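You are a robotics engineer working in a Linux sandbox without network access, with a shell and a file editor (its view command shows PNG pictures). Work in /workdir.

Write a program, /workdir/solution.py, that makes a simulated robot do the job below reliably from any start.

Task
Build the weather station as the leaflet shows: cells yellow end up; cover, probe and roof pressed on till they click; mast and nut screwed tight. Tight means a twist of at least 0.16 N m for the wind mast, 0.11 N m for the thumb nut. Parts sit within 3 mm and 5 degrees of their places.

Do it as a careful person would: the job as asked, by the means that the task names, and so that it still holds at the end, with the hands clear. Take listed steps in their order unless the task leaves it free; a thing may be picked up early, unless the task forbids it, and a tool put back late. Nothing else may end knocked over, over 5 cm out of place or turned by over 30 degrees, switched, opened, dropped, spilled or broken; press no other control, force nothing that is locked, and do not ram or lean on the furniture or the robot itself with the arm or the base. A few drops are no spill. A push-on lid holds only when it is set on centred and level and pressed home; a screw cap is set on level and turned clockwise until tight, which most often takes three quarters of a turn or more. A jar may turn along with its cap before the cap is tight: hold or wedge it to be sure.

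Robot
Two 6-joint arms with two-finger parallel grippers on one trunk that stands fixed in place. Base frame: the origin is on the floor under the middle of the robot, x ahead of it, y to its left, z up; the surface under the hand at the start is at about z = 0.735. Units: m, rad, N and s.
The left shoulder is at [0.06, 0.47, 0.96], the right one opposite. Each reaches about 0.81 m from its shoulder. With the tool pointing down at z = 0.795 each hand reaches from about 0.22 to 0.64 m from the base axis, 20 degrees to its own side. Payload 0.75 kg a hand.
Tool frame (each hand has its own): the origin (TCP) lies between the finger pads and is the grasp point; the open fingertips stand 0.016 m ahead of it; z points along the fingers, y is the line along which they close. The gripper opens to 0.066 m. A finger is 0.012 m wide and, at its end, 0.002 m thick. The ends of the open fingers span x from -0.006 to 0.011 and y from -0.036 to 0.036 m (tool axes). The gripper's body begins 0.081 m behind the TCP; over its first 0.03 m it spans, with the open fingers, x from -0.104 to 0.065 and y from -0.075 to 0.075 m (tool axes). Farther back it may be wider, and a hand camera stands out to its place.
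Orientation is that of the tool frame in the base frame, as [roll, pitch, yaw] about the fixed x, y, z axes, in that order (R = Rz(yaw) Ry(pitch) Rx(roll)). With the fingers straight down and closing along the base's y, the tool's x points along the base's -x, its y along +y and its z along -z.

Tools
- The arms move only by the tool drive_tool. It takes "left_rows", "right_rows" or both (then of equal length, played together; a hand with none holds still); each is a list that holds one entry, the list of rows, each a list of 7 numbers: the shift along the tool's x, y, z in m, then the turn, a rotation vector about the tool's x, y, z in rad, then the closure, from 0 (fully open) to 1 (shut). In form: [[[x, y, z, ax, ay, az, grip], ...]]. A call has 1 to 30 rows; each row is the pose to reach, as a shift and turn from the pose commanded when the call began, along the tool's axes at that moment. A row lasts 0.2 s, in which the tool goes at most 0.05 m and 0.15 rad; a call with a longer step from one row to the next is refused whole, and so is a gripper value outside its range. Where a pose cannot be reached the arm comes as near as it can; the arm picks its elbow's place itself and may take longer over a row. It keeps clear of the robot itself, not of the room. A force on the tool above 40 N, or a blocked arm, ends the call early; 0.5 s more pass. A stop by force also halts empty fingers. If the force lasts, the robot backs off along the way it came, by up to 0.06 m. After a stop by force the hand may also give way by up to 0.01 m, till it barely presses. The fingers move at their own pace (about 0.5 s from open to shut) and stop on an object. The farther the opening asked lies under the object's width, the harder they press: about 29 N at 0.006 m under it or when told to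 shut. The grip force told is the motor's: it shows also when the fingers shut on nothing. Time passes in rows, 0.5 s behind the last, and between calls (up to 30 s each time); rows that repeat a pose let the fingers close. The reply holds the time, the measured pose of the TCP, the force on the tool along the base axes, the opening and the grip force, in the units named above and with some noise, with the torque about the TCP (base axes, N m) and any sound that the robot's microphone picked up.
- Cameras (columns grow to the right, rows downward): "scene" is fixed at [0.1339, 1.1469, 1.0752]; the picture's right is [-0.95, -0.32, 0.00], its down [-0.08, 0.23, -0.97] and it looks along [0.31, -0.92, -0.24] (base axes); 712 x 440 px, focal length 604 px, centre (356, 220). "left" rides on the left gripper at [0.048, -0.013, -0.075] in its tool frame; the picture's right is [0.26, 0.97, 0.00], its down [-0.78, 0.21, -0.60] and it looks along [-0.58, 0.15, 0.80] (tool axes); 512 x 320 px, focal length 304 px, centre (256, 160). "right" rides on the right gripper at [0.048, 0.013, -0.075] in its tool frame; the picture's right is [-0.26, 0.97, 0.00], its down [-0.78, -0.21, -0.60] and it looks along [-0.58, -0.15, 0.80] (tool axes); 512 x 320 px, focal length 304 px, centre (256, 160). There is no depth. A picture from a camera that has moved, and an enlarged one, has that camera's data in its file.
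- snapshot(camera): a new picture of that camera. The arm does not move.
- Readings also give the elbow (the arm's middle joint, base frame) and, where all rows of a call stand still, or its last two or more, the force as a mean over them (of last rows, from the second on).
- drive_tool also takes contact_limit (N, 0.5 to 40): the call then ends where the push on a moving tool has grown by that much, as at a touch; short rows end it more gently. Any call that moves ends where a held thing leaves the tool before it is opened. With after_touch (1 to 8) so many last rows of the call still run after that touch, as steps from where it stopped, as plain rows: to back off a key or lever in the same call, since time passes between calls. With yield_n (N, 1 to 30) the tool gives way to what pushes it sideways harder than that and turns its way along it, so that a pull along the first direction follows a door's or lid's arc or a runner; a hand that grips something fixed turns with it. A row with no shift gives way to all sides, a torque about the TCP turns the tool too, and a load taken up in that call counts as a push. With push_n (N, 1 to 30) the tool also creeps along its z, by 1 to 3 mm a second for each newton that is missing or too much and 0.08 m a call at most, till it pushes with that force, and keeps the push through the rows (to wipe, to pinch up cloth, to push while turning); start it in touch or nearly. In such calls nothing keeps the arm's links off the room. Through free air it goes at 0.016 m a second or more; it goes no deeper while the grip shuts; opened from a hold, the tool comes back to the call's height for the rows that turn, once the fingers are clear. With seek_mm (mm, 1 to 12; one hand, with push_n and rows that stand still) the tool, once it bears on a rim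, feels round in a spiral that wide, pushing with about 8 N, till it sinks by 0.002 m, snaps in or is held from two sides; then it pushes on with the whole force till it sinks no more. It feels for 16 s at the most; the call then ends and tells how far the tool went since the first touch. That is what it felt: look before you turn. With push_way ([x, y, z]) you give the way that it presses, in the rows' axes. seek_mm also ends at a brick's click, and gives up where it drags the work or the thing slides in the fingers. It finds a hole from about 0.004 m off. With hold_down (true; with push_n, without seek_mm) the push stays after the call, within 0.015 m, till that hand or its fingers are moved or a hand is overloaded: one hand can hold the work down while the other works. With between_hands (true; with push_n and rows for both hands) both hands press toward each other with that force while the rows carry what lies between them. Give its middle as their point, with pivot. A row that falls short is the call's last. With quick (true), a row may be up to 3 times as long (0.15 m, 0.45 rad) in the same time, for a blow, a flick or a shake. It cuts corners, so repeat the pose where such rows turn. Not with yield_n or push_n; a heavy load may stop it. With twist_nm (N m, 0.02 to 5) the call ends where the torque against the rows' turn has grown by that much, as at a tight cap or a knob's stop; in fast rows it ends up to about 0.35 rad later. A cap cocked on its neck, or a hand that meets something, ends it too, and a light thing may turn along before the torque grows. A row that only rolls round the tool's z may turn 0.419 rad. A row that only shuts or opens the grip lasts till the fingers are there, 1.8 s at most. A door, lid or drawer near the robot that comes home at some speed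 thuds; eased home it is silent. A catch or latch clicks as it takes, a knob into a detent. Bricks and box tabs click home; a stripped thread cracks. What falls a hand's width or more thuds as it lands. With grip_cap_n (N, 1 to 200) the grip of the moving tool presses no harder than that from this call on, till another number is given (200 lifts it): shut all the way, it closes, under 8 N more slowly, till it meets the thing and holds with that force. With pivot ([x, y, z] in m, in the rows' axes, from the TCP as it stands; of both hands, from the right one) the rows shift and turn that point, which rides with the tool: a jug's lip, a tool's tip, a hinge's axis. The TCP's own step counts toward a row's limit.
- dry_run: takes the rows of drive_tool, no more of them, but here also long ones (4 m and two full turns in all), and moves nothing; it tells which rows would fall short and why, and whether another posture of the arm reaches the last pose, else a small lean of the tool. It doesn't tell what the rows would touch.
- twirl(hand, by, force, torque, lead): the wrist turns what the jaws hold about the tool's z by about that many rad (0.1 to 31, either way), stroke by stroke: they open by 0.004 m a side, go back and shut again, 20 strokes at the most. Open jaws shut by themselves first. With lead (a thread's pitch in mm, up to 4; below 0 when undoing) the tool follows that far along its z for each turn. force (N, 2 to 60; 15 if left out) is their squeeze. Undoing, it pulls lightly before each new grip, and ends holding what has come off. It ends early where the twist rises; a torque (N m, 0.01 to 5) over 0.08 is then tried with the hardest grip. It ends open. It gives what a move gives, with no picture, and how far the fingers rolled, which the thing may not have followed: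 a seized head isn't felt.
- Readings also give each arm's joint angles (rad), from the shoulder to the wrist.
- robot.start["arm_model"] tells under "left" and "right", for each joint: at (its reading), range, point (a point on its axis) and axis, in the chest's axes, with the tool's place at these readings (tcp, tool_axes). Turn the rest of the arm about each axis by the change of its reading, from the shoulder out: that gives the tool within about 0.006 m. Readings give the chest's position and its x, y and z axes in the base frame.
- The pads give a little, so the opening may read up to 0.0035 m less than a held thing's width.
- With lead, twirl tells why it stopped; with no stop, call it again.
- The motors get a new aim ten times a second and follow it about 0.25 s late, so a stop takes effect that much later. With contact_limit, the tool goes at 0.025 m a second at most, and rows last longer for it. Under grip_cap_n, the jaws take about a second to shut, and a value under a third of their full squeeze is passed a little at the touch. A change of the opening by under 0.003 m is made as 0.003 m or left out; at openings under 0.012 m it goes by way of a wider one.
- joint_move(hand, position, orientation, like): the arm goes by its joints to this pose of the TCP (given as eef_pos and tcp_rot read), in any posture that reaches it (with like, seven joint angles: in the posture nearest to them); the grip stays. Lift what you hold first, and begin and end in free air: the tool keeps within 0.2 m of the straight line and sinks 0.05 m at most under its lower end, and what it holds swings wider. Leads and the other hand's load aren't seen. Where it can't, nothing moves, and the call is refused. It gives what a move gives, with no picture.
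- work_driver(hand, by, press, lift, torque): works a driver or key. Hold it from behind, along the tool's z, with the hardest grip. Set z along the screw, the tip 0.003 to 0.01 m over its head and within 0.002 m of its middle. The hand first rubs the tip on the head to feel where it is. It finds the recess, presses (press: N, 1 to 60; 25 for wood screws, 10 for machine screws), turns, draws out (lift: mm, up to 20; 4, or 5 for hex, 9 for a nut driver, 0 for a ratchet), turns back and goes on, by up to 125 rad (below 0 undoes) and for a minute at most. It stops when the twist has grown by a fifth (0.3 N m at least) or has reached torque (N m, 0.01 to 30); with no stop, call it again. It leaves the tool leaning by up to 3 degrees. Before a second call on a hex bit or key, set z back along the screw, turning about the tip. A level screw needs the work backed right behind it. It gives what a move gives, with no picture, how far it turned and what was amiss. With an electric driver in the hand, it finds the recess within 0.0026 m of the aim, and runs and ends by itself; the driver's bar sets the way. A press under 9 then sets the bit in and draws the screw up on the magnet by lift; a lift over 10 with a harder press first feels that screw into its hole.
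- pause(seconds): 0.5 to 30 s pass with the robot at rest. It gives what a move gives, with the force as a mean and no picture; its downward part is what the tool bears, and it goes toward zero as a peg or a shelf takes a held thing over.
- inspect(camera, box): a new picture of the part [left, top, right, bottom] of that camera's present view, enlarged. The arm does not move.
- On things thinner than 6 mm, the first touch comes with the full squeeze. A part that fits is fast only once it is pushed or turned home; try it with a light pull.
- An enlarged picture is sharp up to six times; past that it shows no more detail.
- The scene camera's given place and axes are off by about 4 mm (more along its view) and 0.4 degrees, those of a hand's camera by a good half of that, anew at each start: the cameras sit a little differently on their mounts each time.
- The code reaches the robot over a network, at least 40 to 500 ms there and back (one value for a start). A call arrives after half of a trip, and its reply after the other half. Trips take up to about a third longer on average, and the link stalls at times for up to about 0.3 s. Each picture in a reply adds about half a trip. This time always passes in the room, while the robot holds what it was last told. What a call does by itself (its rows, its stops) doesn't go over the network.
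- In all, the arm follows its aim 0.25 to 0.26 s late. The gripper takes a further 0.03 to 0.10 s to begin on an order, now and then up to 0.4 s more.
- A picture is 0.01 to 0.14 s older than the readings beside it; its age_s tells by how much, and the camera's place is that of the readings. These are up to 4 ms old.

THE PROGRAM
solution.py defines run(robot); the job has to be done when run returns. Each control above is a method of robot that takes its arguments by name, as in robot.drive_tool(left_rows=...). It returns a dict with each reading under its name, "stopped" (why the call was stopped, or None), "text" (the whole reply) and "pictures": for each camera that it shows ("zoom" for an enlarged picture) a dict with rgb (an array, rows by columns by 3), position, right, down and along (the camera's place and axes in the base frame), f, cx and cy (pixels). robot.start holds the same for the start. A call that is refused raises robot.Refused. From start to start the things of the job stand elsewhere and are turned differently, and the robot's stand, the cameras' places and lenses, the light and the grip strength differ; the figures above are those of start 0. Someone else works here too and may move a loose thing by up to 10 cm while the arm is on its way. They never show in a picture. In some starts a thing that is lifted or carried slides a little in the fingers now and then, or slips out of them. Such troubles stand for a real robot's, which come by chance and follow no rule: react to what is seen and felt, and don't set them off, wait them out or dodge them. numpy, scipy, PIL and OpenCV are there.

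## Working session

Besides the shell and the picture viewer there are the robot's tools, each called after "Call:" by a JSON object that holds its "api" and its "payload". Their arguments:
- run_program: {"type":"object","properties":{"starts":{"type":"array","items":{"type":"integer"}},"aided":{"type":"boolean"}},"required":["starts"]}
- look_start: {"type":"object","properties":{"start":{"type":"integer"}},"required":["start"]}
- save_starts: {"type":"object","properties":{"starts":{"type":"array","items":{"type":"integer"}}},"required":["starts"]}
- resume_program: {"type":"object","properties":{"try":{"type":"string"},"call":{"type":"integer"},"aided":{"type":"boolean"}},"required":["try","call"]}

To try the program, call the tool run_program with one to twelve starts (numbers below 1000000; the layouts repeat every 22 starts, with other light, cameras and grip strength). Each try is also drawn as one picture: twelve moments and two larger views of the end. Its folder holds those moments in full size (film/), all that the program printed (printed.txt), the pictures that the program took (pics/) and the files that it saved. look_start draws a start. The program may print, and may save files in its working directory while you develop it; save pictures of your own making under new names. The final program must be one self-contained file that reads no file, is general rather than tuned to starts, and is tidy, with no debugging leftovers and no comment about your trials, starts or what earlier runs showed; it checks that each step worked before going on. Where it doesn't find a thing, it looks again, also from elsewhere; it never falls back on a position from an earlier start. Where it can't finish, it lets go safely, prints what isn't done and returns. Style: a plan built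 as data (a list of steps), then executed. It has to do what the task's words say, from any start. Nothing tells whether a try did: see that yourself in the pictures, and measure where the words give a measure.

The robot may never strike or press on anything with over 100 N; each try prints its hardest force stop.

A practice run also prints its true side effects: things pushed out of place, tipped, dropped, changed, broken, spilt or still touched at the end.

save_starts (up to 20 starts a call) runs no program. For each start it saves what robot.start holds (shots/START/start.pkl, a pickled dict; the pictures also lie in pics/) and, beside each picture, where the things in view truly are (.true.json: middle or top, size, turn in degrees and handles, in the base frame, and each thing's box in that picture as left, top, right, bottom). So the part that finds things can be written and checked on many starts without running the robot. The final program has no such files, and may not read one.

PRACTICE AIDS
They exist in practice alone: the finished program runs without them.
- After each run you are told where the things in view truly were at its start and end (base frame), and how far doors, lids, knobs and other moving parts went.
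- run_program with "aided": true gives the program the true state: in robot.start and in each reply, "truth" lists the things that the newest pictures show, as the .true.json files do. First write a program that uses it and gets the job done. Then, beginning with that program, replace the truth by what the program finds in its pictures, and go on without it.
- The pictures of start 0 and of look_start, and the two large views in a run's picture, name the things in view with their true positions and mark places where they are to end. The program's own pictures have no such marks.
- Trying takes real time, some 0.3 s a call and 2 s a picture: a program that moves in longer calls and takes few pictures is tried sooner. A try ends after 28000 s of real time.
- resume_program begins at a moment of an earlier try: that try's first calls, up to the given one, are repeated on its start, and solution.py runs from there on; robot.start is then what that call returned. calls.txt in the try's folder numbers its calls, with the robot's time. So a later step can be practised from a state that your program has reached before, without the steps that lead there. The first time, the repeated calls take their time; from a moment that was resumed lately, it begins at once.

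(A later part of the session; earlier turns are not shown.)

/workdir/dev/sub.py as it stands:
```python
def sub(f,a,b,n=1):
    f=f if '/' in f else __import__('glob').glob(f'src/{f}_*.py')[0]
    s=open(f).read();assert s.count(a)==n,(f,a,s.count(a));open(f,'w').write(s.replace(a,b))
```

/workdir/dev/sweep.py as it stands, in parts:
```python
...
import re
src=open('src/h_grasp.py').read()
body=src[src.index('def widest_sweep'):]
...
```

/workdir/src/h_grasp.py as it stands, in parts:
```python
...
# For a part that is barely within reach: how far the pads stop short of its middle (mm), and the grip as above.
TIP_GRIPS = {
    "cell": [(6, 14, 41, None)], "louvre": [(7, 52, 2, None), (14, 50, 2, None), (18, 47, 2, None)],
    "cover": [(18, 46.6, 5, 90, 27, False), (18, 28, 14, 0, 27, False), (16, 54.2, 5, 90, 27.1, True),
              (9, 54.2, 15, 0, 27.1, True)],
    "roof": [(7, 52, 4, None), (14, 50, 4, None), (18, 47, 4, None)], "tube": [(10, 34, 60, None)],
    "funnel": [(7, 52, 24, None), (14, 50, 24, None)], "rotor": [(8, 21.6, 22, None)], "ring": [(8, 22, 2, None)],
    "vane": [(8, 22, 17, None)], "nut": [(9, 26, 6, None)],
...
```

```bash
cd /workdir && sed -n 300,600p src/k_build.py; cat dev/e54.py; cat dev/build.py
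```

```text
        for (fuss, socket, base), neighbour in itertools.product(self.base_swings(), [None] + neighbours):
            blockers = [t for t in others if t is neighbour or socket and overlap(t, base) > -10 * MM]
            for by_tips in {False, thing.kind in TIP_GRIPS}:
                yield Clearing(fuss + sum(map(removal, blockers)) + TIP_COST * by_tips, blockers, socket, base, by_tips)

    def best_clearing(self, thing, most):
        """The easiest way to get at a part, or None if none costs less than `most`."""
        best = None
        for way in sorted(self.clearings(thing), key=lambda way: way.cost):
            if way.cost < most:
                bench = self.imagined(base=way.base, loose=[t for t in self.loose if t not in way.blockers])
                cost = way.cost + bench.pick_cost(thing, way.by_tips)
                if cost < most:
                    best, most = way, cost
        return best

    def swing_base(self, socket, T):
        """Takes the base by a socket and draws it round to a pose."""
        base = self.base
        hold = best_hold(Site(base, self.rooms(base), end=T, spot=socket))
        note("swing", socket, hold.arm.name, hold.style.tilt / DEG, hold.cost, d6(base.T, T))
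        self.reach(base, hold)
        self.shut_on(base, hold.arm)
        hold.arm.drag(T @ inv(base.T) @ hold.arm.hand, 4 * MM)
        self.move_station(T)
        hold.arm.let_go()

    def put_aside(self, thing, *planned, by_tips=False):
        """Carries a loose part to free ground in front."""
        rooms = self.rooms(thing)
        start = Site(thing, rooms, by_tips=by_tips)
        ways = [cheapest_way(start, stage, []) for stage in self.stages(thing, rooms, *planned, by_tips=by_tips)]
        for hold, stage in min(ways, key=lambda way: way[0], default=(math.inf, []))[1]:
            note("aside", thing.kind, hold.arm.name, hold.style, hold.cost, stage.thing.T[:3, 3])
            self.pick(thing, hold, LIFT)
            self.set_down(hold.arm, [stage])

    def make_room(self):
        """Brings to the front what would be shut in at its turn; tells whether that has moved the base.

        A base that has been swung aside is swung back once the parts are out.
        """
        for thing in self.loose:
            later = self.foreseen(thing.kind).pick_cost(thing)
            way = later > AWKWARD and self.best_clearing(thing, later - 1)
            if way:
                self.examine(thing)
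                way = self.best_clearing(thing, later) or way
                note("shut in", thing.kind, later, way.cost, [t.kind for t in way.blockers], way.socket, way.by_tips)
                self.clearings_left -= bool(way.blockers or way.socket)
                for other in way.blockers:
                    self.examine(other)
                    self.put_aside(other, way.base)
                if way.socket:
                    self.swings += 2 * [(way.socket, self.base.T)]      # two tries for the way back
                    self.swing_base(way.socket, way.base.T)
                    return True
                if way.blockers:
                    return self.make_room()
                self.put_aside(thing, by_tips=way.by_tips)
        while self.swings:
            socket, before = self.swings.pop()
            if norm(difference(self.base.T, before)[:3]) > 8 * MM:
                self.swing_base(socket, before)
                return True
        return False

    # Fitting together

    def lower(self, step, arm, patience):
        """Lowers the held part toward its seat; tells whether it got far enough to be let go.

        Until it is inside its guide, it is pushed with no more than `patience`.
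        """
        arm.clicked, inside = False, False
        for reply, push in itertools.islice(arm.descent(arm.grip[:3, 3], self.seat(step)[2, 3]), 60):
            *aside, height = self.offset(step, arm.load)
            if not (inside or arm.clicked) and norm(aside) > 2 * CENTRED:
                break
            inside = height < (step.travel - 2.5) * MM or arm.clicked
            home = arm.clicked if step.clicks else inside and push > 2 if step.twists else push and height < 1.8 * MM
            if home or reply["stopped"] or push > (step.force if inside else patience) or height < -3 * MM:
                break
        note("lowered", inside, arm.clicked, mm(self.offset(step, arm.load)))
        if not inside:  # dev
            keep("blocked_" + step.part, [arm.other.look(arm.load.T[:3, 3], 0.03)], [arm.load, self.host(step)], self.scene(arm.other))
        arm.ease()
        if not arm.grips:
            raise Trouble(f"the {step.part} has left the fingers")
        return inside and (step.twists or step.pressable or height < 3 * SEATED)

    def lift_off(self, step, arm):
        arm.slide(shifted(arm.hand, UP * max(step.travel * MM + HOVER - self.offset(step, arm.load)[2], 3 * MM)))

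    def put_on(self, step):
        """Lines the part up over its seat and lowers it, anew if it meets a rim; a screw gets its first turn."""
        arm, goal = self.fetch(step)
        self.carry(arm, [goal])
        for patience in step.force * np.array([0.5, 0.5, 0.75, 1]):
            self.measure_load(step, arm)
            if lean(arm.load.T) > TIPPED:
                self.carry(arm, [goal])
                self.measure_load(step, arm)
            hand = self.squared(step, arm.load, (step.travel + 3) * MM) @ inv(arm.grip)
            aligned = arm.settle(hand, arm.grip[:3, 3], np.array([0.7, 0.7, 2]) * MM)
            note("aligned", aligned, mm(self.offset(step, arm.load)))
            if aligned and self.lower(step, arm, patience):
                break
            self.lift_off(step, arm)
        else:
            raise Trouble(f"the {step.part} does not go in")
        if step.first_turn:
            arm.orbit(shifted(arm.hand, -2 * MM * UP), self.seat(step)[:3, 3], -step.first_turn)
            arm.ease()
        self.leave_on(arm)
        self.fast = step.clicks and arm.clicked

    def leave_on(self, arm):
        self.placed, self.fast, self.passes = arm.load, False, 0
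        self.loose.remove(arm.load)
        self.built.append(arm.load)
        arm.let_go()

    def press(self, step):
        """Presses the part home with shut fingers on its top; tells whether it clicked."""
        thing = self.placed
        hold = best_hold(Site(thing, self.rooms(thing), spot=f"{thing.kind} top"))
        note("press", hold.arm.name, hold.style.tilt / DEG, hold.cost)
        arm, touch = hold.arm, apply(self.reach(thing, hold), PAD)[2] - TOP_GAP * MM
        floor, arm.clicked = touch - self.offset(step, thing)[2] - 6 * MM, False
        for reply, push in itertools.islice(arm.descent(PAD, touch), 60):
            if arm.clicked or reply["stopped"] or push > TOP_PUSH or apply(arm.hand, PAD)[2] < floor:
                break
        arm.ease()
        arm.let_go()
        return arm.clicked

    def true_up(self):
        """Tells whether the probe stands upright; if a click has left it leaning, draws it up by the topmost part."""
        thing, foot = self.placed, apply(self.base.T, PROBE_FOOT)
        views, scene = self.close_views(Subject(thing, foot + 25 * MM * UP, 65 * MM), 24 * DEG)
        fit({self.base: belief(self.base)}, views, scene, (3, 2, 1.2), 2.5 * MM, roam=7 * MM)
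        beliefs = {self.base: belief(self.base), thing: belief(thing, (2 * MM, 2 * MM, MM), 0.04)}
        fit(beliefs, views, scene, (4, 2.5, 1.5, 0.8, 0.5), MM)
        astray = (apply(thing.T, [0, 0, foot[2] + PROBE_REACH - thing.T[2, 3]]) - foot) * [1, 1, 0]
        note("plumb", thing.kind, mm(astray), thing.T[:2, 2] / DEG)
        keep("plumb_" + thing.kind, views, [thing, self.base], scene)
        if norm(astray) < PLUMB * (1 + self.passes / 4):
            return True
        hold, self.passes = best_hold(Site(thing, self.rooms(thing))), self.passes + 1
        arm, hand = hold.arm, self.reach(thing, hold)
        self.shut_on(thing, arm)
        across = arm.hand[:3, 1]
        note("  squeezed", d6(hand, arm.hand))
        arm.drag(shifted(arm.hand, across * (across @ (hand - arm.hand)[:3, 3]) - astray), 0.7 * MM)
        thing.T = turned(thing.T, np.cross(astray, UP) / PROBE_REACH, foot)
        arm.let_go()
        return False

    def sight(self, arm):
        """Finds the screw between the open fingers anew, as the arm's readings have it in this posture."""
        thing, views, scene = self.placed, [arm.look()], self.scene(arm)
        before = thing.T
        prior = belief(thing, (2.5 * MM, 2.5 * MM, 0.6 * MM), 0.001)
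        support = fit({thing: prior}, views, scene, (6, 4, 2.5, 1.5, 0.8), 0.3 * MM)[thing]
        note("  sight", support, credit(thing, support, views, scene), mm(thing.T[:3, 3] - before[:3, 3]))
        thing.T = shifted(before, thing.T[:3, 3] - before[:3, 3])
        if credit(thing, support, views, scene) < 0.2:
            keep("sight_" + thing.kind, views, [thing], scene)
            raise Trouble(f"the {thing.kind} does not show between the fingers")

    def wind(self, step, spot, twist, turns):
        """Turns the screw clockwise in strokes; tells whether it came to resist with this twist within so many turns.

        Strokes with open fingers teach the arm its slack at both ends, and the twist of its own friction.
        After a firm stroke they are kept short, as fingers that slip on a tight screw may roll off it.
        """
        thing = self.placed
        hold, back, forth = widest_sweep(Site(thing.at(self.squared(step, thing, 0.0)), self.rooms(thing), spot=spot))
        note("wind", spot, hold.arm.name, hold.style.tilt / DEG, back / DEG, forth / DEG, mm(self.offset(step, thing)))
        thing.T, arm = self.squared(step, thing, np.clip(self.offset(step, thing)[2], 0, step.travel * MM)), hold.arm
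        self.park(arm)
        self.reach(thing, hold)
        slack, idle, firm, tight = {back: arm.bias, forth: arm.bias}, [], [], False
        angle_left, firm_turn = turns * 2 * math.pi, 0.0

        def swing_open(end):
            arm.bias = slack.get(end, slack[back])
            arm.orbit(thing.T @ hold.grip, thing.T[:3, 3], end, free=True)
            slack[end] = arm.bias

        while not tight and angle_left > 0:
            start = min(back, forth + SHORT_STROKE) if any(firm[-2:]) else back
            swing_open(start)
            self.sight(arm)
            pads = apply(thing.T @ hold.grip, PAD)
            miss = apply(arm.hand, PAD) - pads  # dev
            if len(idle) < 3 or norm(apply(arm.hand, PAD) - pads) > STRAY:
                swing_open(forth)
                idle.append(arm.torque[2])
                note("  idle", mm(miss), arm.torque[2], mm(apply(arm.hand, PAD) - pads))
                if len(idle) > len(firm) + 9:
                    raise Trouble(f"the fingers cannot follow the {thing.kind}")
                continue
            self.shut_on(thing, arm)
            axis, arm.bias = pads + arm.hand[:3, 1] * (arm.hand[:3, 1] @ (arm.hand[:3, 3] - pads)), slack[forth]
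            h0 = arm.hand  # dev
            arm.orbit(shifted(arm.hand, -MM * UP), axis, forth - start)
            firm.append(arm.torque[2] - np.median(idle) > twist)
            angle_left -= start - forth
            firm_turn += firm[-1] * (start - forth)
            tight = firm[-1] and sum(firm[-6:]) >= 3 and firm_turn > FIRM_TURN
            note("  STROKE", len(firm), "FIRM" if firm[-1] else "", f"a={rotvec(arm.hand[:3, :3] @ h0[:3, :3].T)[2] / DEG:.0f}", arm.torque[2] - np.median(idle), "miss", mm(miss), "end", mm(apply(arm.hand @ inv(h0), axis) - axis), mm(arm.width), "at", mm(self.offset(step, thing)))
            arm.open_to(hold.style.opening)
        swing_open(back)
        arm.orbit(thing.T @ hold.grip, thing.T[:3, 3], 0.0)
        arm.let_go()
        return tight

    # Seeing a step through

    def free_hands(self, step):
        """Sets down what is still held, and takes both hands out of the way."""
        for arm in self.arms:
            if arm.engaged:
                arm.ease()
            over_seat = arm.load and norm(self.offset(step, arm.load)[:2]) < 20 * MM
            if arm.load and arm.grips:
                if over_seat:
                    self.lift_off(step, arm)
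                self.unload(arm)
            elif over_seat:
                self.leave_on(arm)
            elif arm.engaged:
                arm.let_go()
        self.park(self.arms[1])
        for arm in self.arms:
            if not self.park(arm):
                arm.slide(shifted(arm.hand, LIFT * UP))
                raise Trouble(f"the {arm.name} hand finds no way out")
        self.upset = False

    def advance(self, step):
        """Does what the step needs next; tells whether it is seen to be done."""
        if self.upset:
            self.free_hands(step)
        while self.stale:
            self.take_stock(collections.Counter(s.part for s in PLAN) - collections.Counter(t.kind for t in self.built))
            self.stale = self.make_room()
        if not self.placed and any(thing.kind == step.part for thing in self.loose):
            self.put_on(step)
        elif not self.placed:       # a part that is nowhere else may be on its seat
            self.placed = Thing(step.part, self.seat(step))
            self.built.append(self.placed)
        height = self.check(step)
        if height is None:
            self.put_on(step)
        elif step.twists and (height >= SEATED or not self.fast):
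            stage = step.twists[self.passes % len(step.twists)]
            self.fast = self.wind(step, *stage) and stage is step.twists[-1]
            self.passes += 1
        elif height < SEATED and (self.fast or not step.clicks):
            return not step.may_lean or self.true_up()
        else:
            self.fast |= self.press(step)
        return False

    def carry_out(self, step):
        """Works at a step until it is done, starting afresh after a mishap; tells whether that worked."""
        self.placed, self.fast, self.passes = None, False, 0
        for _ in range(ROUNDS):
            try:
                if self.advance(step):
                    self.placed.shape = HUBS.get(step.part, self.placed.shape)
                    return True
            except self.mishaps as mishap:
                print(f"{step.part}: {mishap}")
                note("TROUBLE", step.part, mishap)
                self.upset = self.stale = True
        return False

    def withdraw(self, step):
        for _ in range(3):
            try:
                return self.free_hands(step)
            except self.mishaps as mishap:
                print(f"withdrawing: {mishap}")


def run(robot):
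    builder = Builder(robot)
    left = list(itertools.dropwhile(builder.carry_out, PLAN))
    builder.withdraw((left or PLAN)[0])
    print("Not done: " + ", ".join(step.part for step in left) if left else "The weather station is built.")
exec(open('dev/sim.py').read())
def tell(name,b,t):
    w=b.best_clearing(t,math.inf) or Clearing(math.inf,0,0,0,0);r=min(norm((t.middle-a.shoulder)[:2]) for a in b.arms);h=''
    if w.cost<math.inf:
        c=b.imagined(base=w.base,loose=[u for u in b.loose if u not in w.blockers]);s=best_hold(Site(t,c.rooms(t),by_tips=w.by_tips));h=f'{s.arm.name} tilt {s.style.tilt/DEG:.0f} short {s.style.short} roll {s.style.roll:.0f}'
    print(name,t.kind,t.middle[:2].round(3),f'r={r:.3f}','STUCK' if w.cost==math.inf else f'cleared {w.cost:.1f} {[u.kind for u in w.blockers]} {w.socket} {h}',flush=True)
def cases():
    b=load('runs/049_start116/ck643.pkl');yield '116',b,[x for x in b.loose if x.kind=='louvre'][0]
    b=load('runs/047_start96/ck1071.pkl');V,_,_=kept('runs/047_start96/survey1071.pkl');b.fixtures[-1]=find_leaflet(V,b.mat);b.loose=[x for x in b.loose if x.kind!='louvre']+[Thing('louvre',pose((.766,.305,.7355)))];yield '96',b,b.loose[-1]
    for ck in 288,485,994:
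        b=load(f'runs/048_start119/ck{ck}.pkl');yield f'119/{ck}',b,min([x for x in b.loose if x.kind=='louvre'],key=lambda x:x.middle[1])
    for f in sorted(glob.glob('dev/stuck*.pkl')):
        for run,built,loose,t in pickle.load(open(f,'rb')):
            b=sim(run);b.built=[Thing(k,T,HUBS.get(k)) for k,T in built];t=Thing(*t);b.loose=[Thing(*x) for x in loose]+[t];yield run,b,t
if sys.argv[0].endswith('e54.py'):
    for c in cases():tell(*c)
# usage: build.py tail.py [checkpoint.pkl]   |  build.py final
import sys,glob,base64,zlib
s=''.join(open(f).read() for f in sorted(glob.glob('src/*.py')))
if sys.argv[1]!='final':
    ck=base64.b64encode(zlib.compress(open(sys.argv[2],'rb').read())).decode() if len(sys.argv)>2 else ''
    s+=open('dev/harness.py').read()+open('dev/x_common.py').read()+f'CK={ck!r}\n'+open(sys.argv[1]).read()
else: s=''.join(l for l in s.splitlines(True) if not l.strip().startswith(('note(','keep(')) and not l.rstrip().endswith('# dev'))
compile(s,'solution.py','exec');open('solution.py','w').write(s);print(len(s.splitlines()),'lines')
```

```bash
cd /workdir && export OMP_NUM_THREADS=1 OPENBLAS_NUM_THREADS=1 && cp -r src dev/src_050 && python3 - <<'E'
exec(open('dev/sub.py').read())
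s=open('src/h_grasp.py').read()
a=s.index('TIP_GRIPS = {'); b=s.index('}',a)+1
new='''TIP_GRIPS = {
    "cell": [(6, 14, 41, None)], "louvre": [(7, 52, 2, None)], "roof": [(7, 52, 4, None)], "tube": [(10, 34, 60, None)],
    "cover": [(14, 46.6, 5, 90, 27, False), (14, 28, 14, 0, 27, False), (12, 54.2, 5, 90, 27.1, True)],
    "funnel": [(7, 52, 24, None)], "rotor": [(6, 21.6, 22, None)], "ring": [(5, 22, 2, None)],
    "vane": [(8, 22, 17, None)], "nut": [(9, 26, 6, None)],
}'''
open('src/h_grasp.py','w').write(s[:a]+new+s[b:])
E
timeout 550 python3 dev/e54.py 2>&1 | tail -60; cat dev/t_tips.py; cat runs/050*/log.txt | grep -i "tip" | head -80
```

```text
116 louvre [0.78 0.33] r=0.738 STUCK
96 louvre [0.77 0.3 ] r=0.725 STUCK
119/288 louvre [ 0.64 -0.03] r=0.726 cleared 10.2 ['mast', 'vane'] rain socket right tilt 50 short 0 roll 0
119/485 louvre [ 0.64 -0.03] r=0.728 cleared 11.2 ['mast', 'vane'] rain socket right tilt 52 short 0 roll 0
119/994 louvre [ 0.64 -0.03] r=0.728 cleared 10.2 ['mast', 'vane'] rain socket right tilt 50 short 0 roll 0
044_start67 ring [ 0.62 -0.05] r=0.703 STUCK
044_start67 ring [ 0.63 -0.04] r=0.715 STUCK
046_start70 vane [0.67 0.01] r=0.767 STUCK
046_start71 vane [0.65 0.01] r=0.748 cleared 25.2 ['louvre', 'louvre'] temp socket left tilt 54 short 8 roll 0
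046_start74 louvre [0.79 0.35] r=0.736 cleared 20.0 [] None left tilt 66 short 7 roll 0
046_start74 vane [ 0.68 -0.01] r=0.767 STUCK
044_start75 louvre [0.63 0.01] r=0.727 cleared 4.6 ['vane'] rain socket left tilt 48 short 0 roll 0
044_start75 rotor [ 0.78 -0.24] r=0.760 STUCK
046_start77 cover [0.82 0.43] r=0.758 STUCK
046_start77 cover [0.78 0.46] r=0.715 STUCK
046_start79 louvre [0.62 0.13] r=0.658 STUCK
046_start79 louvre [0.64 0.14] r=0.670 STUCK
046_start79 louvre [0.67 0.1 ] r=0.708 STUCK
046_start79 louvre [0.65 0.09] r=0.699 STUCK
046_start79 louvre [0.65 0.13] r=0.685 STUCK
047_start102 cover [0.8  0.29] r=0.759 STUCK
044_start81 louvre [0.8  0.53] r=0.741 cleared 20.0 [] None left tilt 66 short 7 roll 0
044_start82 cover [0.82 0.47] r=0.756 STUCK
044_start82 rotor [ 0.82 -0.34] r=0.775 STUCK
def run(robot):
    global TILTS
    b=begin(robot)
    try:
        b.take_stock(collections.Counter(s.part for s in PLAN))
        for k in GRIPS: grips(k,False)
        ALL=dict(TIP_GRIPS);TILTS={0:(40,44),1:(48,50,52),2:(54,57,61,66)}[START%3];done=[]
        for kind,n in [('louvre',2),('louvre',1),('roof',2),('funnel',1),('ring',0),('nut',0),('rotor',0),('vane',0),('cell',0),('tube',0),('cover',None),('louvre',2)]:
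            TIP_GRIPS[kind]=ALL[kind] if n is None else [ALL[kind][n]];key=len(done)+2;done.append(None)
            t=min([t for t in b.loose if t.kind==kind and t not in done],key=lambda t:b.pick_cost(t,key))
            if b.pick_cost(t,key)==math.inf: say('TIPS',kind,n,'no hold');continue
            done[-1]=t
            try:
                b.examine(t);P=t.T;b.put_aside(t,by_tips=key);Q=t.T;b.examine(t);say('TIPS',kind,n,'moved',mm(norm(Q[:3,3]-P[:3,3])),'off',d6(Q,t.T))
            except b.mishaps as e:
                say('TIPS',kind,n,'TROUBLE',e)
                for a in b.arms:
                    if a.engaged:a.ease();a.let_go()
                b.take_stock(collections.Counter(s.part for s in PLAN))
    except Exception: say(traceback.format_exc());print(traceback.format_exc()[-600:])
TIPS louvre 2 TROUBLE the fingers did not get the louvre
TIPS louvre 1 TROUBLE the fingers did not get the louvre
TIPS roof 2 TROUBLE the fingers did not get the roof
TIPS funnel 1 TROUBLE the fingers did not get the funnel
TIPS ring 0 TROUBLE the fingers did not get the ring
TIPS nut 0 moved 211.20 off [0.1 0.5 0.2]mm [ 0.5 -0.5 -0.6]deg
TIPS rotor 0 moved 472.90 off [-1.4 -0.1 -0.1]mm [-0.1  0.2 -3.7]deg
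TIPS vane 0 moved 316.00 off [ 2.6 -1.5  0.8]mm [  8.2 -14.    5.2]deg
TIPS cell 0 moved 188.80 off [-0.4  0.7  0.1]mm [ 0.   0.2 -0.4]deg
TIPS tube 0 moved 386.40 off [-2.4  0.4 -0. ]mm [ 0.1 -0.5  0.8]deg
TIPS cover None moved 466.30 off [-0.6 -1.4 -0.2]mm [-0.1 -0.1  0.9]deg
TIPS louvre 2 TROUBLE the fingers did not get the louvre
TIPS louvre 2 TROUBLE the fingers did not get the louvre
TIPS louvre 1 TROUBLE the fingers did not get the louvre
TIPS roof 2 TROUBLE the fingers did not get the roof
TIPS funnel 1 TROUBLE the fingers did not get the funnel
TIPS ring 0 TROUBLE the fingers did not get the ring
TIPS nut 0 moved 317.70 off [-1.9  2.2  0.6]mm [-0.2  0.1 -2. ]deg
TIPS rotor 0 moved 606.90 off [0.3 1.5 0.9]mm [-0.6  0.2  3.1]deg
TIPS vane 0 moved 65.80 off [-0.6  1.  -2.3]mm [-0.3 -3.9  2.2]deg
TIPS cell 0 moved 136.80 off [-0.8  0.6  0.6]mm [ 0.1 -0.1 -4.7]deg
TIPS tube 0 moved 267.30 off [-1.   0.9  0.5]mm [ 0.2 -0.1  7.7]deg
TIPS cover None TROUBLE the left arm fell short: stopped in row 6 (left hand): the held thing left the tool; the commanded pose is now the measured one
TIPS louvre 2 TROUBLE the fingers did not get the louvre
TIPS louvre 2 TROUBLE the fingers did not get the louvre
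TIPS louvre 1 TROUBLE the fingers did not get the louvre
TIPS roof 2 TROUBLE the fingers did not get the roof
TIPS funnel 1 TROUBLE the fingers did not get the funnel
TIPS ring 0 moved 170.20 off [ 0.7 -2.8  0.4]mm [-0.2  0.2 -1.5]deg
TIPS nut 0 moved 290.10 off [ 2.5  2.1 -0. ]mm [-0.  -0.   0.9]deg
TIPS rotor 0 TROUBLE the right arm fell short: stopped in row 24 (right hand): the held thing left the tool; the commanded pose is now the measured one
TIPS vane 0 no hold
TIPS cell 0 moved 207.10 off [-0.   0.2  1.5]mm [ 0.2 -0.1  0.2]deg
TIPS tube 0 moved 388.10 off [-0.4 -0.5  0.1]mm [0.2 0.3 0.7]deg
TIPS cover None moved 395.20 off [ 1.5 -2.3 -0.7]mm [ 0.2  0.5 -0.1]deg
TIPS louvre 2 TROUBLE the fingers did not get the louvre
TIPS louvre 2 TROUBLE the fingers did not get the louvre
TIPS louvre 1 moved 640.90 off [-0.1 -0.4  1.1]mm [ 0.3  0.3 -1.5]deg
TIPS roof 2 TROUBLE the fingers did not get the roof
TIPS funnel 1 TROUBLE the fingers did not get the funnel
TIPS ring 0 moved 120.60 off [-0.3  0.  -0.5]mm [-0.   0.2 -1.6]deg
TIPS nut 0 moved 264.70 off [-1.9 -1.   1.3]mm [-0.6 -0.  -0.5]deg
TIPS rotor 0 moved 364.80 off [0.2 0.1 1.2]mm [-0.1 -0.4  0.4]deg
TIPS vane 0 no hold
TIPS cell 0 moved 141.10 off [ 2.5 -0.1  0.1]mm [-0.1 -0.2 -0.7]deg
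TIPS tube 0 moved 84.30 off [1.8 0.6 0.6]mm [-0.1  0.3 -0.2]deg
TIPS cover None moved 455.10 off [-1.  -0.1  0.1]mm [ 0.3  0.  -0. ]deg
TIPS louvre 2 TROUBLE the fingers did not get the louvre
TIPS louvre 2 TROUBLE the fingers did not get the louvre
TIPS louvre 1 TROUBLE the fingers did not get the louvre
TIPS roof 2 TROUBLE the fingers did not get the roof
TIPS funnel 1 TROUBLE the fingers did not get the funnel
TIPS ring 0 TROUBLE the fingers did not get the ring
TIPS nut 0 TROUBLE the nut is not where it was
TIPS rotor 0 moved 437.40 off [-0.4  1.4  0.3]mm [-0.2  0.3 -7.2]deg
TIPS vane 0 no hold
TIPS cell 0 moved 211.90 off [-0.5  1.3  0. ]mm [-0.1 -0.1  1. ]deg
TIPS tube 0 moved 168.90 off [-0.2  0.4 -1.5]mm [ 0.1 -0.3  0.4]deg
TIPS cover None moved 335.60 off [-0.5 -0.3 -1.3]mm [-0.3  0.1 -0.7]deg
TIPS louvre 2 TROUBLE the fingers did not get the louvre
```

```bash
cd /workdir && python3 dev/build.py final; python3 dev/lint.py; awk 'length>120' solution.py; sed -n 1,360p solution.py
```

```text
2568 lines
unused ['_', 'run']
unused methods []
unknown attrs []
"""Builds the weather station of the leaflet with two arms.

The hands first survey the table; the same pictures calibrate both arms.  Every
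part is a small solid model that is fitted to the pictures, whether it lies on
the table, sits in a hand or is already in place.  PLAN lists the steps.

Poses are 4x4 matrices in the calibrated base frame; units are m, rad, N and s.
"""
import collections
import copy
import functools
import heapq
import itertools
import math
from dataclasses import dataclass

import cv2
import numpy as np
from scipy import ndimage
from scipy.spatial import ConvexHull, cKDTree
from scipy.spatial.transform import Rotation

MM = 0.001
DEG = math.pi / 180
UP = np.array([0.0, 0.0, 1.0])
HANDS = ("left", "right")


class Trouble(Exception):
    """A step did not work out; the message says why."""


# ------------------------------------------------------------------ geometry

def rot_x(a):
    c, s = math.cos(a), math.sin(a)
    return np.array([[1, 0, 0], [0, c, -s], [0, s, c]])


def rot_y(a):
    c, s = math.cos(a), math.sin(a)
    return np.array([[c, 0, s], [0, 1, 0], [-s, 0, c]])


def rot_z(a):
    c, s = math.cos(a), math.sin(a)
    return np.array([[c, -s, 0], [s, c, 0], [0, 0, 1]])


def rot(vector):
    return cv2.Rodrigues(np.asarray(vector, float))[0]


def rotvec(matrix):
    return Rotation.from_matrix(matrix).as_rotvec()


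def pose(position=(0, 0, 0), rotation=None):
    T = np.eye(4)
    T[:3, 3] = position
    if rotation is not None:
        T[:3, :3] = rotation
    return T


def inv(T):
    return pose(-T[:3, :3].T @ T[:3, 3], T[:3, :3].T)


def apply(T, points):
    return np.asarray(points) @ T[:3, :3].T + T[:3, 3]


def shifted(T, shift):
    T = T.copy()
    T[..., :3, 3] += shift
    return T


def turned(T, vector, about):
    """T turned by a rotation vector about a point."""
    R = rot(vector)
    return pose(about + R @ (T[:3, 3] - about), R @ T[:3, :3])


def between(A, B, share):
    turn = rotvec(B[:3, :3] @ A[:3, :3].T)
    return pose(A[:3, 3] + share * (B[:3, 3] - A[:3, 3]), rot(share * turn) @ A[:3, :3])


def difference(A, B):
    """The shift and the turn that lead from pose A to pose B."""
    return np.r_[B[:3, 3] - A[:3, 3], rotvec(B[:3, :3] @ A[:3, :3].T)]


def norm(v):
    return float(np.linalg.norm(v))


def unit(v):
    return np.asarray(v, float) / max(norm(v), 1e-12)


def swing(a, b):
    """The shortest rotation vector that takes direction a to direction b."""
    axis = np.cross(a, b)
    if norm(axis) < 1e-9:
        axis = np.cross(a, [0.6, 0.8, 0.0]) if np.dot(a, b) < 0 else axis
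    return unit(axis) * math.atan2(norm(np.cross(a, b)), np.dot(a, b))


def heading(v):
    return math.atan2(v[1], v[0])


def lean(T):
    """The angle between a pose's z axis and the vertical."""
    return math.acos(np.clip(T[2, 2], -1, 1))


def pointing(azimuth, tilt=0.0, roll=0.0):
    """Tool axes: fingers down, then tipped by `tilt` toward `azimuth`."""
    return rot_z(azimuth) @ rot_y(math.pi - tilt) @ rot_z(roll)


def skew(v):
    S = np.zeros(v.shape[:-1] + (3, 3))
    S[..., 0, 1], S[..., 0, 2], S[..., 1, 2] = -v[..., 2], v[..., 1], -v[..., 0]
    return S - np.swapaxes(S, -1, -2)


# ---------------------------------------------------------------- kinematics

PEDESTAL, UPPER_ARM, FOREARM, WRIST, ELBOW_OFFSET = 0.127, 0.30594, 0.3, 0.1997, 0.1974
# The part of each joint's range that is used; it keeps off the singular postures.
JOINT_LOW = np.array([-1.75, -1.2, 0.30, -2.3, 0.20, -2.95])
JOINT_HIGH = np.array([1.75, 1.205, 2.7, 2.3, 2.12, 2.95])
FULL_OPENING = 0.066


def arm_points(shoulder, q):
    """Elbow, wrist centre and forearm axes at joint angles q."""
    A, upper, fore = rot_z(q[0]), q[1] + ELBOW_OFFSET, q[1] + q[2]
    elbow = shoulder + UPPER_ARM * A @ [math.sin(upper), 0, math.cos(upper)]
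    wrist = elbow + FOREARM * A @ [math.sin(fore), 0, math.cos(fore)]
    return elbow, wrist, A @ rot_y(fore)


def forward(shoulder, q):
    _, wrist, R = arm_points(shoulder, q)
    R = R @ rot_z(q[3]) @ rot_y(q[4]) @ rot_z(q[5])
    return pose(wrist + WRIST * R[:, 2], R)


def inverse(shoulder, T):
    """Elbow-up joint angles for one pose or an array of them; beyond its reach the arm comes out straight."""
    x, y, z = np.moveaxis(T[..., :3, 3] - WRIST * T[..., :3, 2] - shoulder, -1, 0)
    out, base = np.hypot(x, y), np.arctan2(y, x)
    span = np.hypot(out, z)
    bend = np.arccos(np.minimum((UPPER_ARM ** 2 + span ** 2 - FOREARM ** 2) / (2 * UPPER_ARM * span), 1))
    upper = np.arctan2(out, z) - bend
    fore = np.arctan2(out - UPPER_ARM * np.sin(upper), z - UPPER_ARM * np.cos(upper))
    (cb, cf), (sb, sf) = np.cos([base, fore]), np.sin([base, fore])
    ex, ey, ez = np.moveaxis(T[..., :3, :3], (-2, -1), (0, 1))
    ahead = cb * ex + sb * ey
    u, v, w = cf * ahead[2] - sf * ez[2], cb * ey[2] - sb * ex[2], sf * ahead + cf * ez
    return np.stack([base, upper - ELBOW_OFFSET, fore - upper + ELBOW_OFFSET,
                     np.arctan2(v, u), np.arctan2(np.hypot(u, v), w[2]), np.arctan2(w[1], -w[0])], -1)


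def joint_margin(q):
    return np.minimum(q - JOINT_LOW, JOINT_HIGH - q).min(-1)


def camera_pose(picture):
    axes = np.array([picture["right"], picture["down"], picture["along"]], float).T
    u, _, vt = np.linalg.svd(axes)
    return pose(picture["position"], u @ vt)


# -------------------------------------------------------------------- shapes

class Piece:
    """A convex solid, or (with `facing`) a flat mark seen from that side only.  Its finish ends with its colour."""

    def __init__(self, points, finish, facing=None):
        self.points, self.facing = np.asarray(points, float), facing
        self.finish, self.colour = finish, finish.split()[-1]
        self.middle = (self.points.min(0) + self.points.max(0)) / 2
        self.radius = np.linalg.norm(self.points - self.middle, axis=1).max()
        if facing is None:
            self.hull = ConvexHull(self.points)
            self.planes = np.unique(np.round(self.hull.equations, 6), axis=0)

    def entry(self, origin, rays):
        """How far along each ray the solid begins; infinite where the ray misses it."""
        slope = rays @ self.planes[:, :3].T
        slope[np.abs(slope) < 1e-12] = 1e-12
        depth = -(self.planes[:, :3] @ origin + self.planes[:, 3]) / slope
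        near, far = np.where(slope < 0, depth, 0).max(1), np.where(slope > 0, depth, np.inf).min(1)
        return np.where(near < far, near, np.inf)

    def distance(self, points):
        return (points @ self.planes[:, :3].T + self.planes[:, 3]).max(-1)

    def skin(self, spacing):
        """Points spread over the surface."""
        points = []
        for a, b, c in self.points[self.hull.simplices]:
            n, m = (math.ceil(norm(side) / spacing) + 1 for side in (b - a, c - a))
            u, v = np.meshgrid(np.linspace(0, 1, n), np.linspace(0, 1, m))
            inside = u + v <= 1 + 1e-9
            points.append(a + np.outer(u[inside], b - a) + np.outer(v[inside], c - a))
        points = np.vstack(points)
        return points[np.unique(np.round(points / spacing), axis=0, return_index=True)[1]]


def circle(radius, z, sides=40):
    a = np.linspace(0, 2 * math.pi, sides, endpoint=False)
    return np.c_[radius * np.cos(a), radius * np.sin(a), np.full(sides, z)]


def lathe(colour, *profile, at=(0, 0, 0), axes=np.eye(3), sides=40):
    """A turned piece from (radius, height) pairs; all in mm."""
    return Piece((np.vstack([circle(r, z, sides) for r, z in profile]) @ axes.T + at) * MM, colour)


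def block(colour, xs, ys, zs, axes=np.eye(3)):
    return Piece(np.array(list(itertools.product(xs, ys, zs))) @ axes.T * MM, colour)


def loft(colour, *layers):
    """A piece through rectangles, each given as (height, x range, y range) in mm."""
    return Piece(np.array([(x, y, z) for z, xs, ys in layers for x in xs for y in ys]) * MM, colour)


def rounded(colour, half_x, half_y, corner, *profile):
    """A box with round corners from (inset, height) pairs in mm."""
    rings = [circle(corner - inset, z, 16) @ rot_z(11.25 * DEG) for inset, z in profile]
    return Piece(np.vstack([c + np.sign(c) * [half_x - corner, half_y - corner, 0] for c in rings]) * MM, colour)


def hole(radius, z, at=(0, 0, 0), facing=1):
    return Piece((circle(radius, z, 24) + at) * MM, "shade", facing * UP)


class Shape:
    def __init__(self, *pieces):
        self.pieces = pieces
        self.solids = [p for p in pieces if p.facing is None]
        self.points = np.vstack([p.points for p in self.solids])
        self.middle = (self.points.min(0) + self.points.max(0)) / 2
        self.radius = np.linalg.norm(self.points - self.middle, axis=1).max()
        self.height = self.points[:, 2].max()

    def skin(self):
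        return np.vstack([p.skin(3 * MM if p.radius < 0.1 else p.radius / 25) for p in self.solids])

    def distance(self, points):
        """How far points lie outside the shape (rather too little); below zero inside."""
        return np.min([p.distance(points) for p in self.solids], 0)


def rotor_pieces():
    yield from (lathe("black", (10.75, 0), (10.75, 29)), hole(4.1, 29))
    cup = [(13.25 * math.cos(a), 13.25 * math.sin(a) - 1.45) for a in np.radians([0, 20, 40, 60, 78])]
    for A in (rot_z(k * 120 * DEG) for k in range(3)):
        yield block("black", (9, 39), (-1.3, 1.3), (11.3, 15.7), A)
        yield lathe("black", *cup, at=A @ [50, 0, 13.55], axes=A @ rot_x(90 * DEG), sides=20)


def vane_pieces():
    fin = ((-50.6, 1.9), (-50.6, 11.6), (-68.2, 39.5), (-88, 39.5), (-82, 1.9))
    return (lathe("red", (10.85, 0), (10.85, 23.2)), hole(4.1, 23.2),
            block("red", (-50.6, 42.3), (-2, 2), (2, 7.2)),
            lathe("steel", (2.2, 42.3), (4.5, 46.5), (4.5, 59.4), (0.5, 77.7),
                  at=(0, 0, 4.6), axes=rot_y(90 * DEG), sides=16),
            Piece(np.array([(x, y, z) for x, z in fin for y in (-1, 1)]) * MM, "red"))


# The sockets' places along the base, in mm.
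TEMP, HOLDER, WIND, RAIN, CELL_STEP = -110, -35, 35, 110, 9.27

# Each shape stands upright on its origin.
SHAPES = {
    "cell": Shape(lathe("glossy black", (7, 0), (7, 35)), lathe("yellow", (7, 35), (7, 47.6))),
    "cover": Shape(rounded("blue", 23.3, 14, 1.8, (0, 0), (0, 52.7), (1.4, 54.2))),
    "probe": Shape(lathe("red", (6.8, 10), (6.8, 70), (5.3, 72)), lathe("steel", (2.8, 0), (2.8, 10), sides=20)),
    "louvre": Shape(lathe("white", (26.1, 0), (26.1, 8.2), (11.2, 13.1)), hole(7.5, 13.1)),
    "roof": Shape(lathe("blue", (26, 0), (26, 11), (20, 16), (11, 18.3), (2, 19))),
    "tube": Shape(lathe("grey", (17, 0), (17, 70))),
    "funnel": Shape(lathe("black", (12.2, 0), (12.9, 1), (12.9, 10.7)),
                    lathe("black", (16.9, 10.7), (25.8, 21.5), (25.8, 31.2))),
    "mast": Shape(lathe("black", (13.8, 10), (13.8, 26)), lathe("steel", (9, 26), (9, 98.3)),
                  lathe("steel", (3.9, 98.3), (3.9, 168), (2.7, 170)),
                  lathe("steel", (2.3, 0), (3, 0.8), (3, 10), sides=20)),
    "rotor": Shape(*rotor_pieces()),
    "ring": Shape(lathe("white", (11.1, 0), (11.1, 6.6), (10.6, 7.1)), hole(4.4, 7.1)),
    "vane": Shape(*vane_pieces()),
    "nut": Shape(lathe("blue", (13.1, 0), (13.1, 13.6), (10, 15.8))),
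    "base": Shape(rounded("grey", 150, 42.4, 4, (0, 0), (0, 24), (2, 26)),
                  lathe("black", (14.8, 26), (14.8, 37.5), at=(TEMP, 0, 0)), hole(3, 37.5, (TEMP, 0, 0)),
                  block("black", (HOLDER - 19.5, HOLDER + 19.5), (-10.3, 10.3), (26, 60)),
                  hole(7.25, 60, (HOLDER - CELL_STEP, 0, 0)), hole(7.25, 60, (HOLDER + CELL_STEP, 0, 0)),
                  lathe("black", (14.8, 26), (14.8, 37.5), at=(WIND, 0, 0)), hole(3.9, 37.5, (WIND, 0, 0)),
                  lathe("black", (21.4, 26), (21.4, 43.5), at=(RAIN, 0, 0))),
    # The mat and what belongs to it share one origin, under the base's middle.
    "mat": Shape(block("mat", (-430, 430), (-150, 150), (-9, 0))),
    "rack": Shape(block("wood", (-337, -193), (71, 109), (0, 19))),
    "stand": Shape(block("wood", (208, 242), (-17, 17), (0, 15))),
    "peg": Shape(lathe("wood", (3.5, 0), (3.5, 14), at=(171, 105, 0), sides=8)),
    "leaflet": Shape(loft("white", (-9, (-210, 210), (179, 189)), (252, (-210, 210), (325, 332)))),
}
MAT_THICKNESS = 9 * MM
# Parts that may stand in a holder on the mat: the holder, and the part's place there in mm.
HOMES = {"probe": ("rack", (-215, 90, 6)), "mast": ("stand", (225, 0, 5)), "vane": ("peg", (171, 105, 0))}
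HOLDERS = [holder for holder, _ in HOMES.values()]

FINGER_TIP = ((16, (-1.1, 8.8), (0, 1.7)), (-44, (-21.8, 20.6), (5.4, 28.5)))
FINGER_ROOT = ((-41, (-20, 20), (5, 27)), (-48, (-22, 28), (5, 31)), (-56, (-24, 31), (5.5, 34)),
               (-66, (-24, 30), (6, 37)), (-82, (-22, 20), (7, 42)))
HAND_BODY = (block("black", (-20, 22), (-75, 75), (-112, -80)),
             block("black", (-35, 35), (-35, 35), (-235, -105)),
             loft("black", (-85, (-104, -60), (-23, 23)), (-140, (-112, -20), (-23, 23))),
             loft("black", (-70, (40, 66), (-30, 30)), (-100, (20, 66), (-30, 30))))
LIMB = Shape(block("black", (-36, 36), (-36, 36), (-30, 330)))


def fingers(colour, width, *lofts):
    """Both fingers' pieces at an opening in mm."""
    return [loft(colour, *[(z, xs, [side * (y + width / 2) for y in ys]) for z, xs, ys in layers])
            for layers in lofts for side in (1, -1)]


@functools.cache
def hand_shape(width):
    """The gripper in its tool frame at an opening in whole mm."""
    return Shape(*fingers("black", width, FINGER_TIP, FINGER_ROOT), *HAND_BODY)


class Thing:
    """A shape at a pose T."""

    def __init__(self, kind, T, shape=None):
        self.kind, self.T, self.shape = kind, T, shape or SHAPES[kind]

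    @property
    def middle(self):
        return apply(self.T, self.shape.middle)

    def at(self, T):
        return Thing(self.kind, T, self.shape)


# ------------------------------------------------------- pictures and fitting

FIXED = 1e-6        # the spread of what a fit is to leave as it is
```

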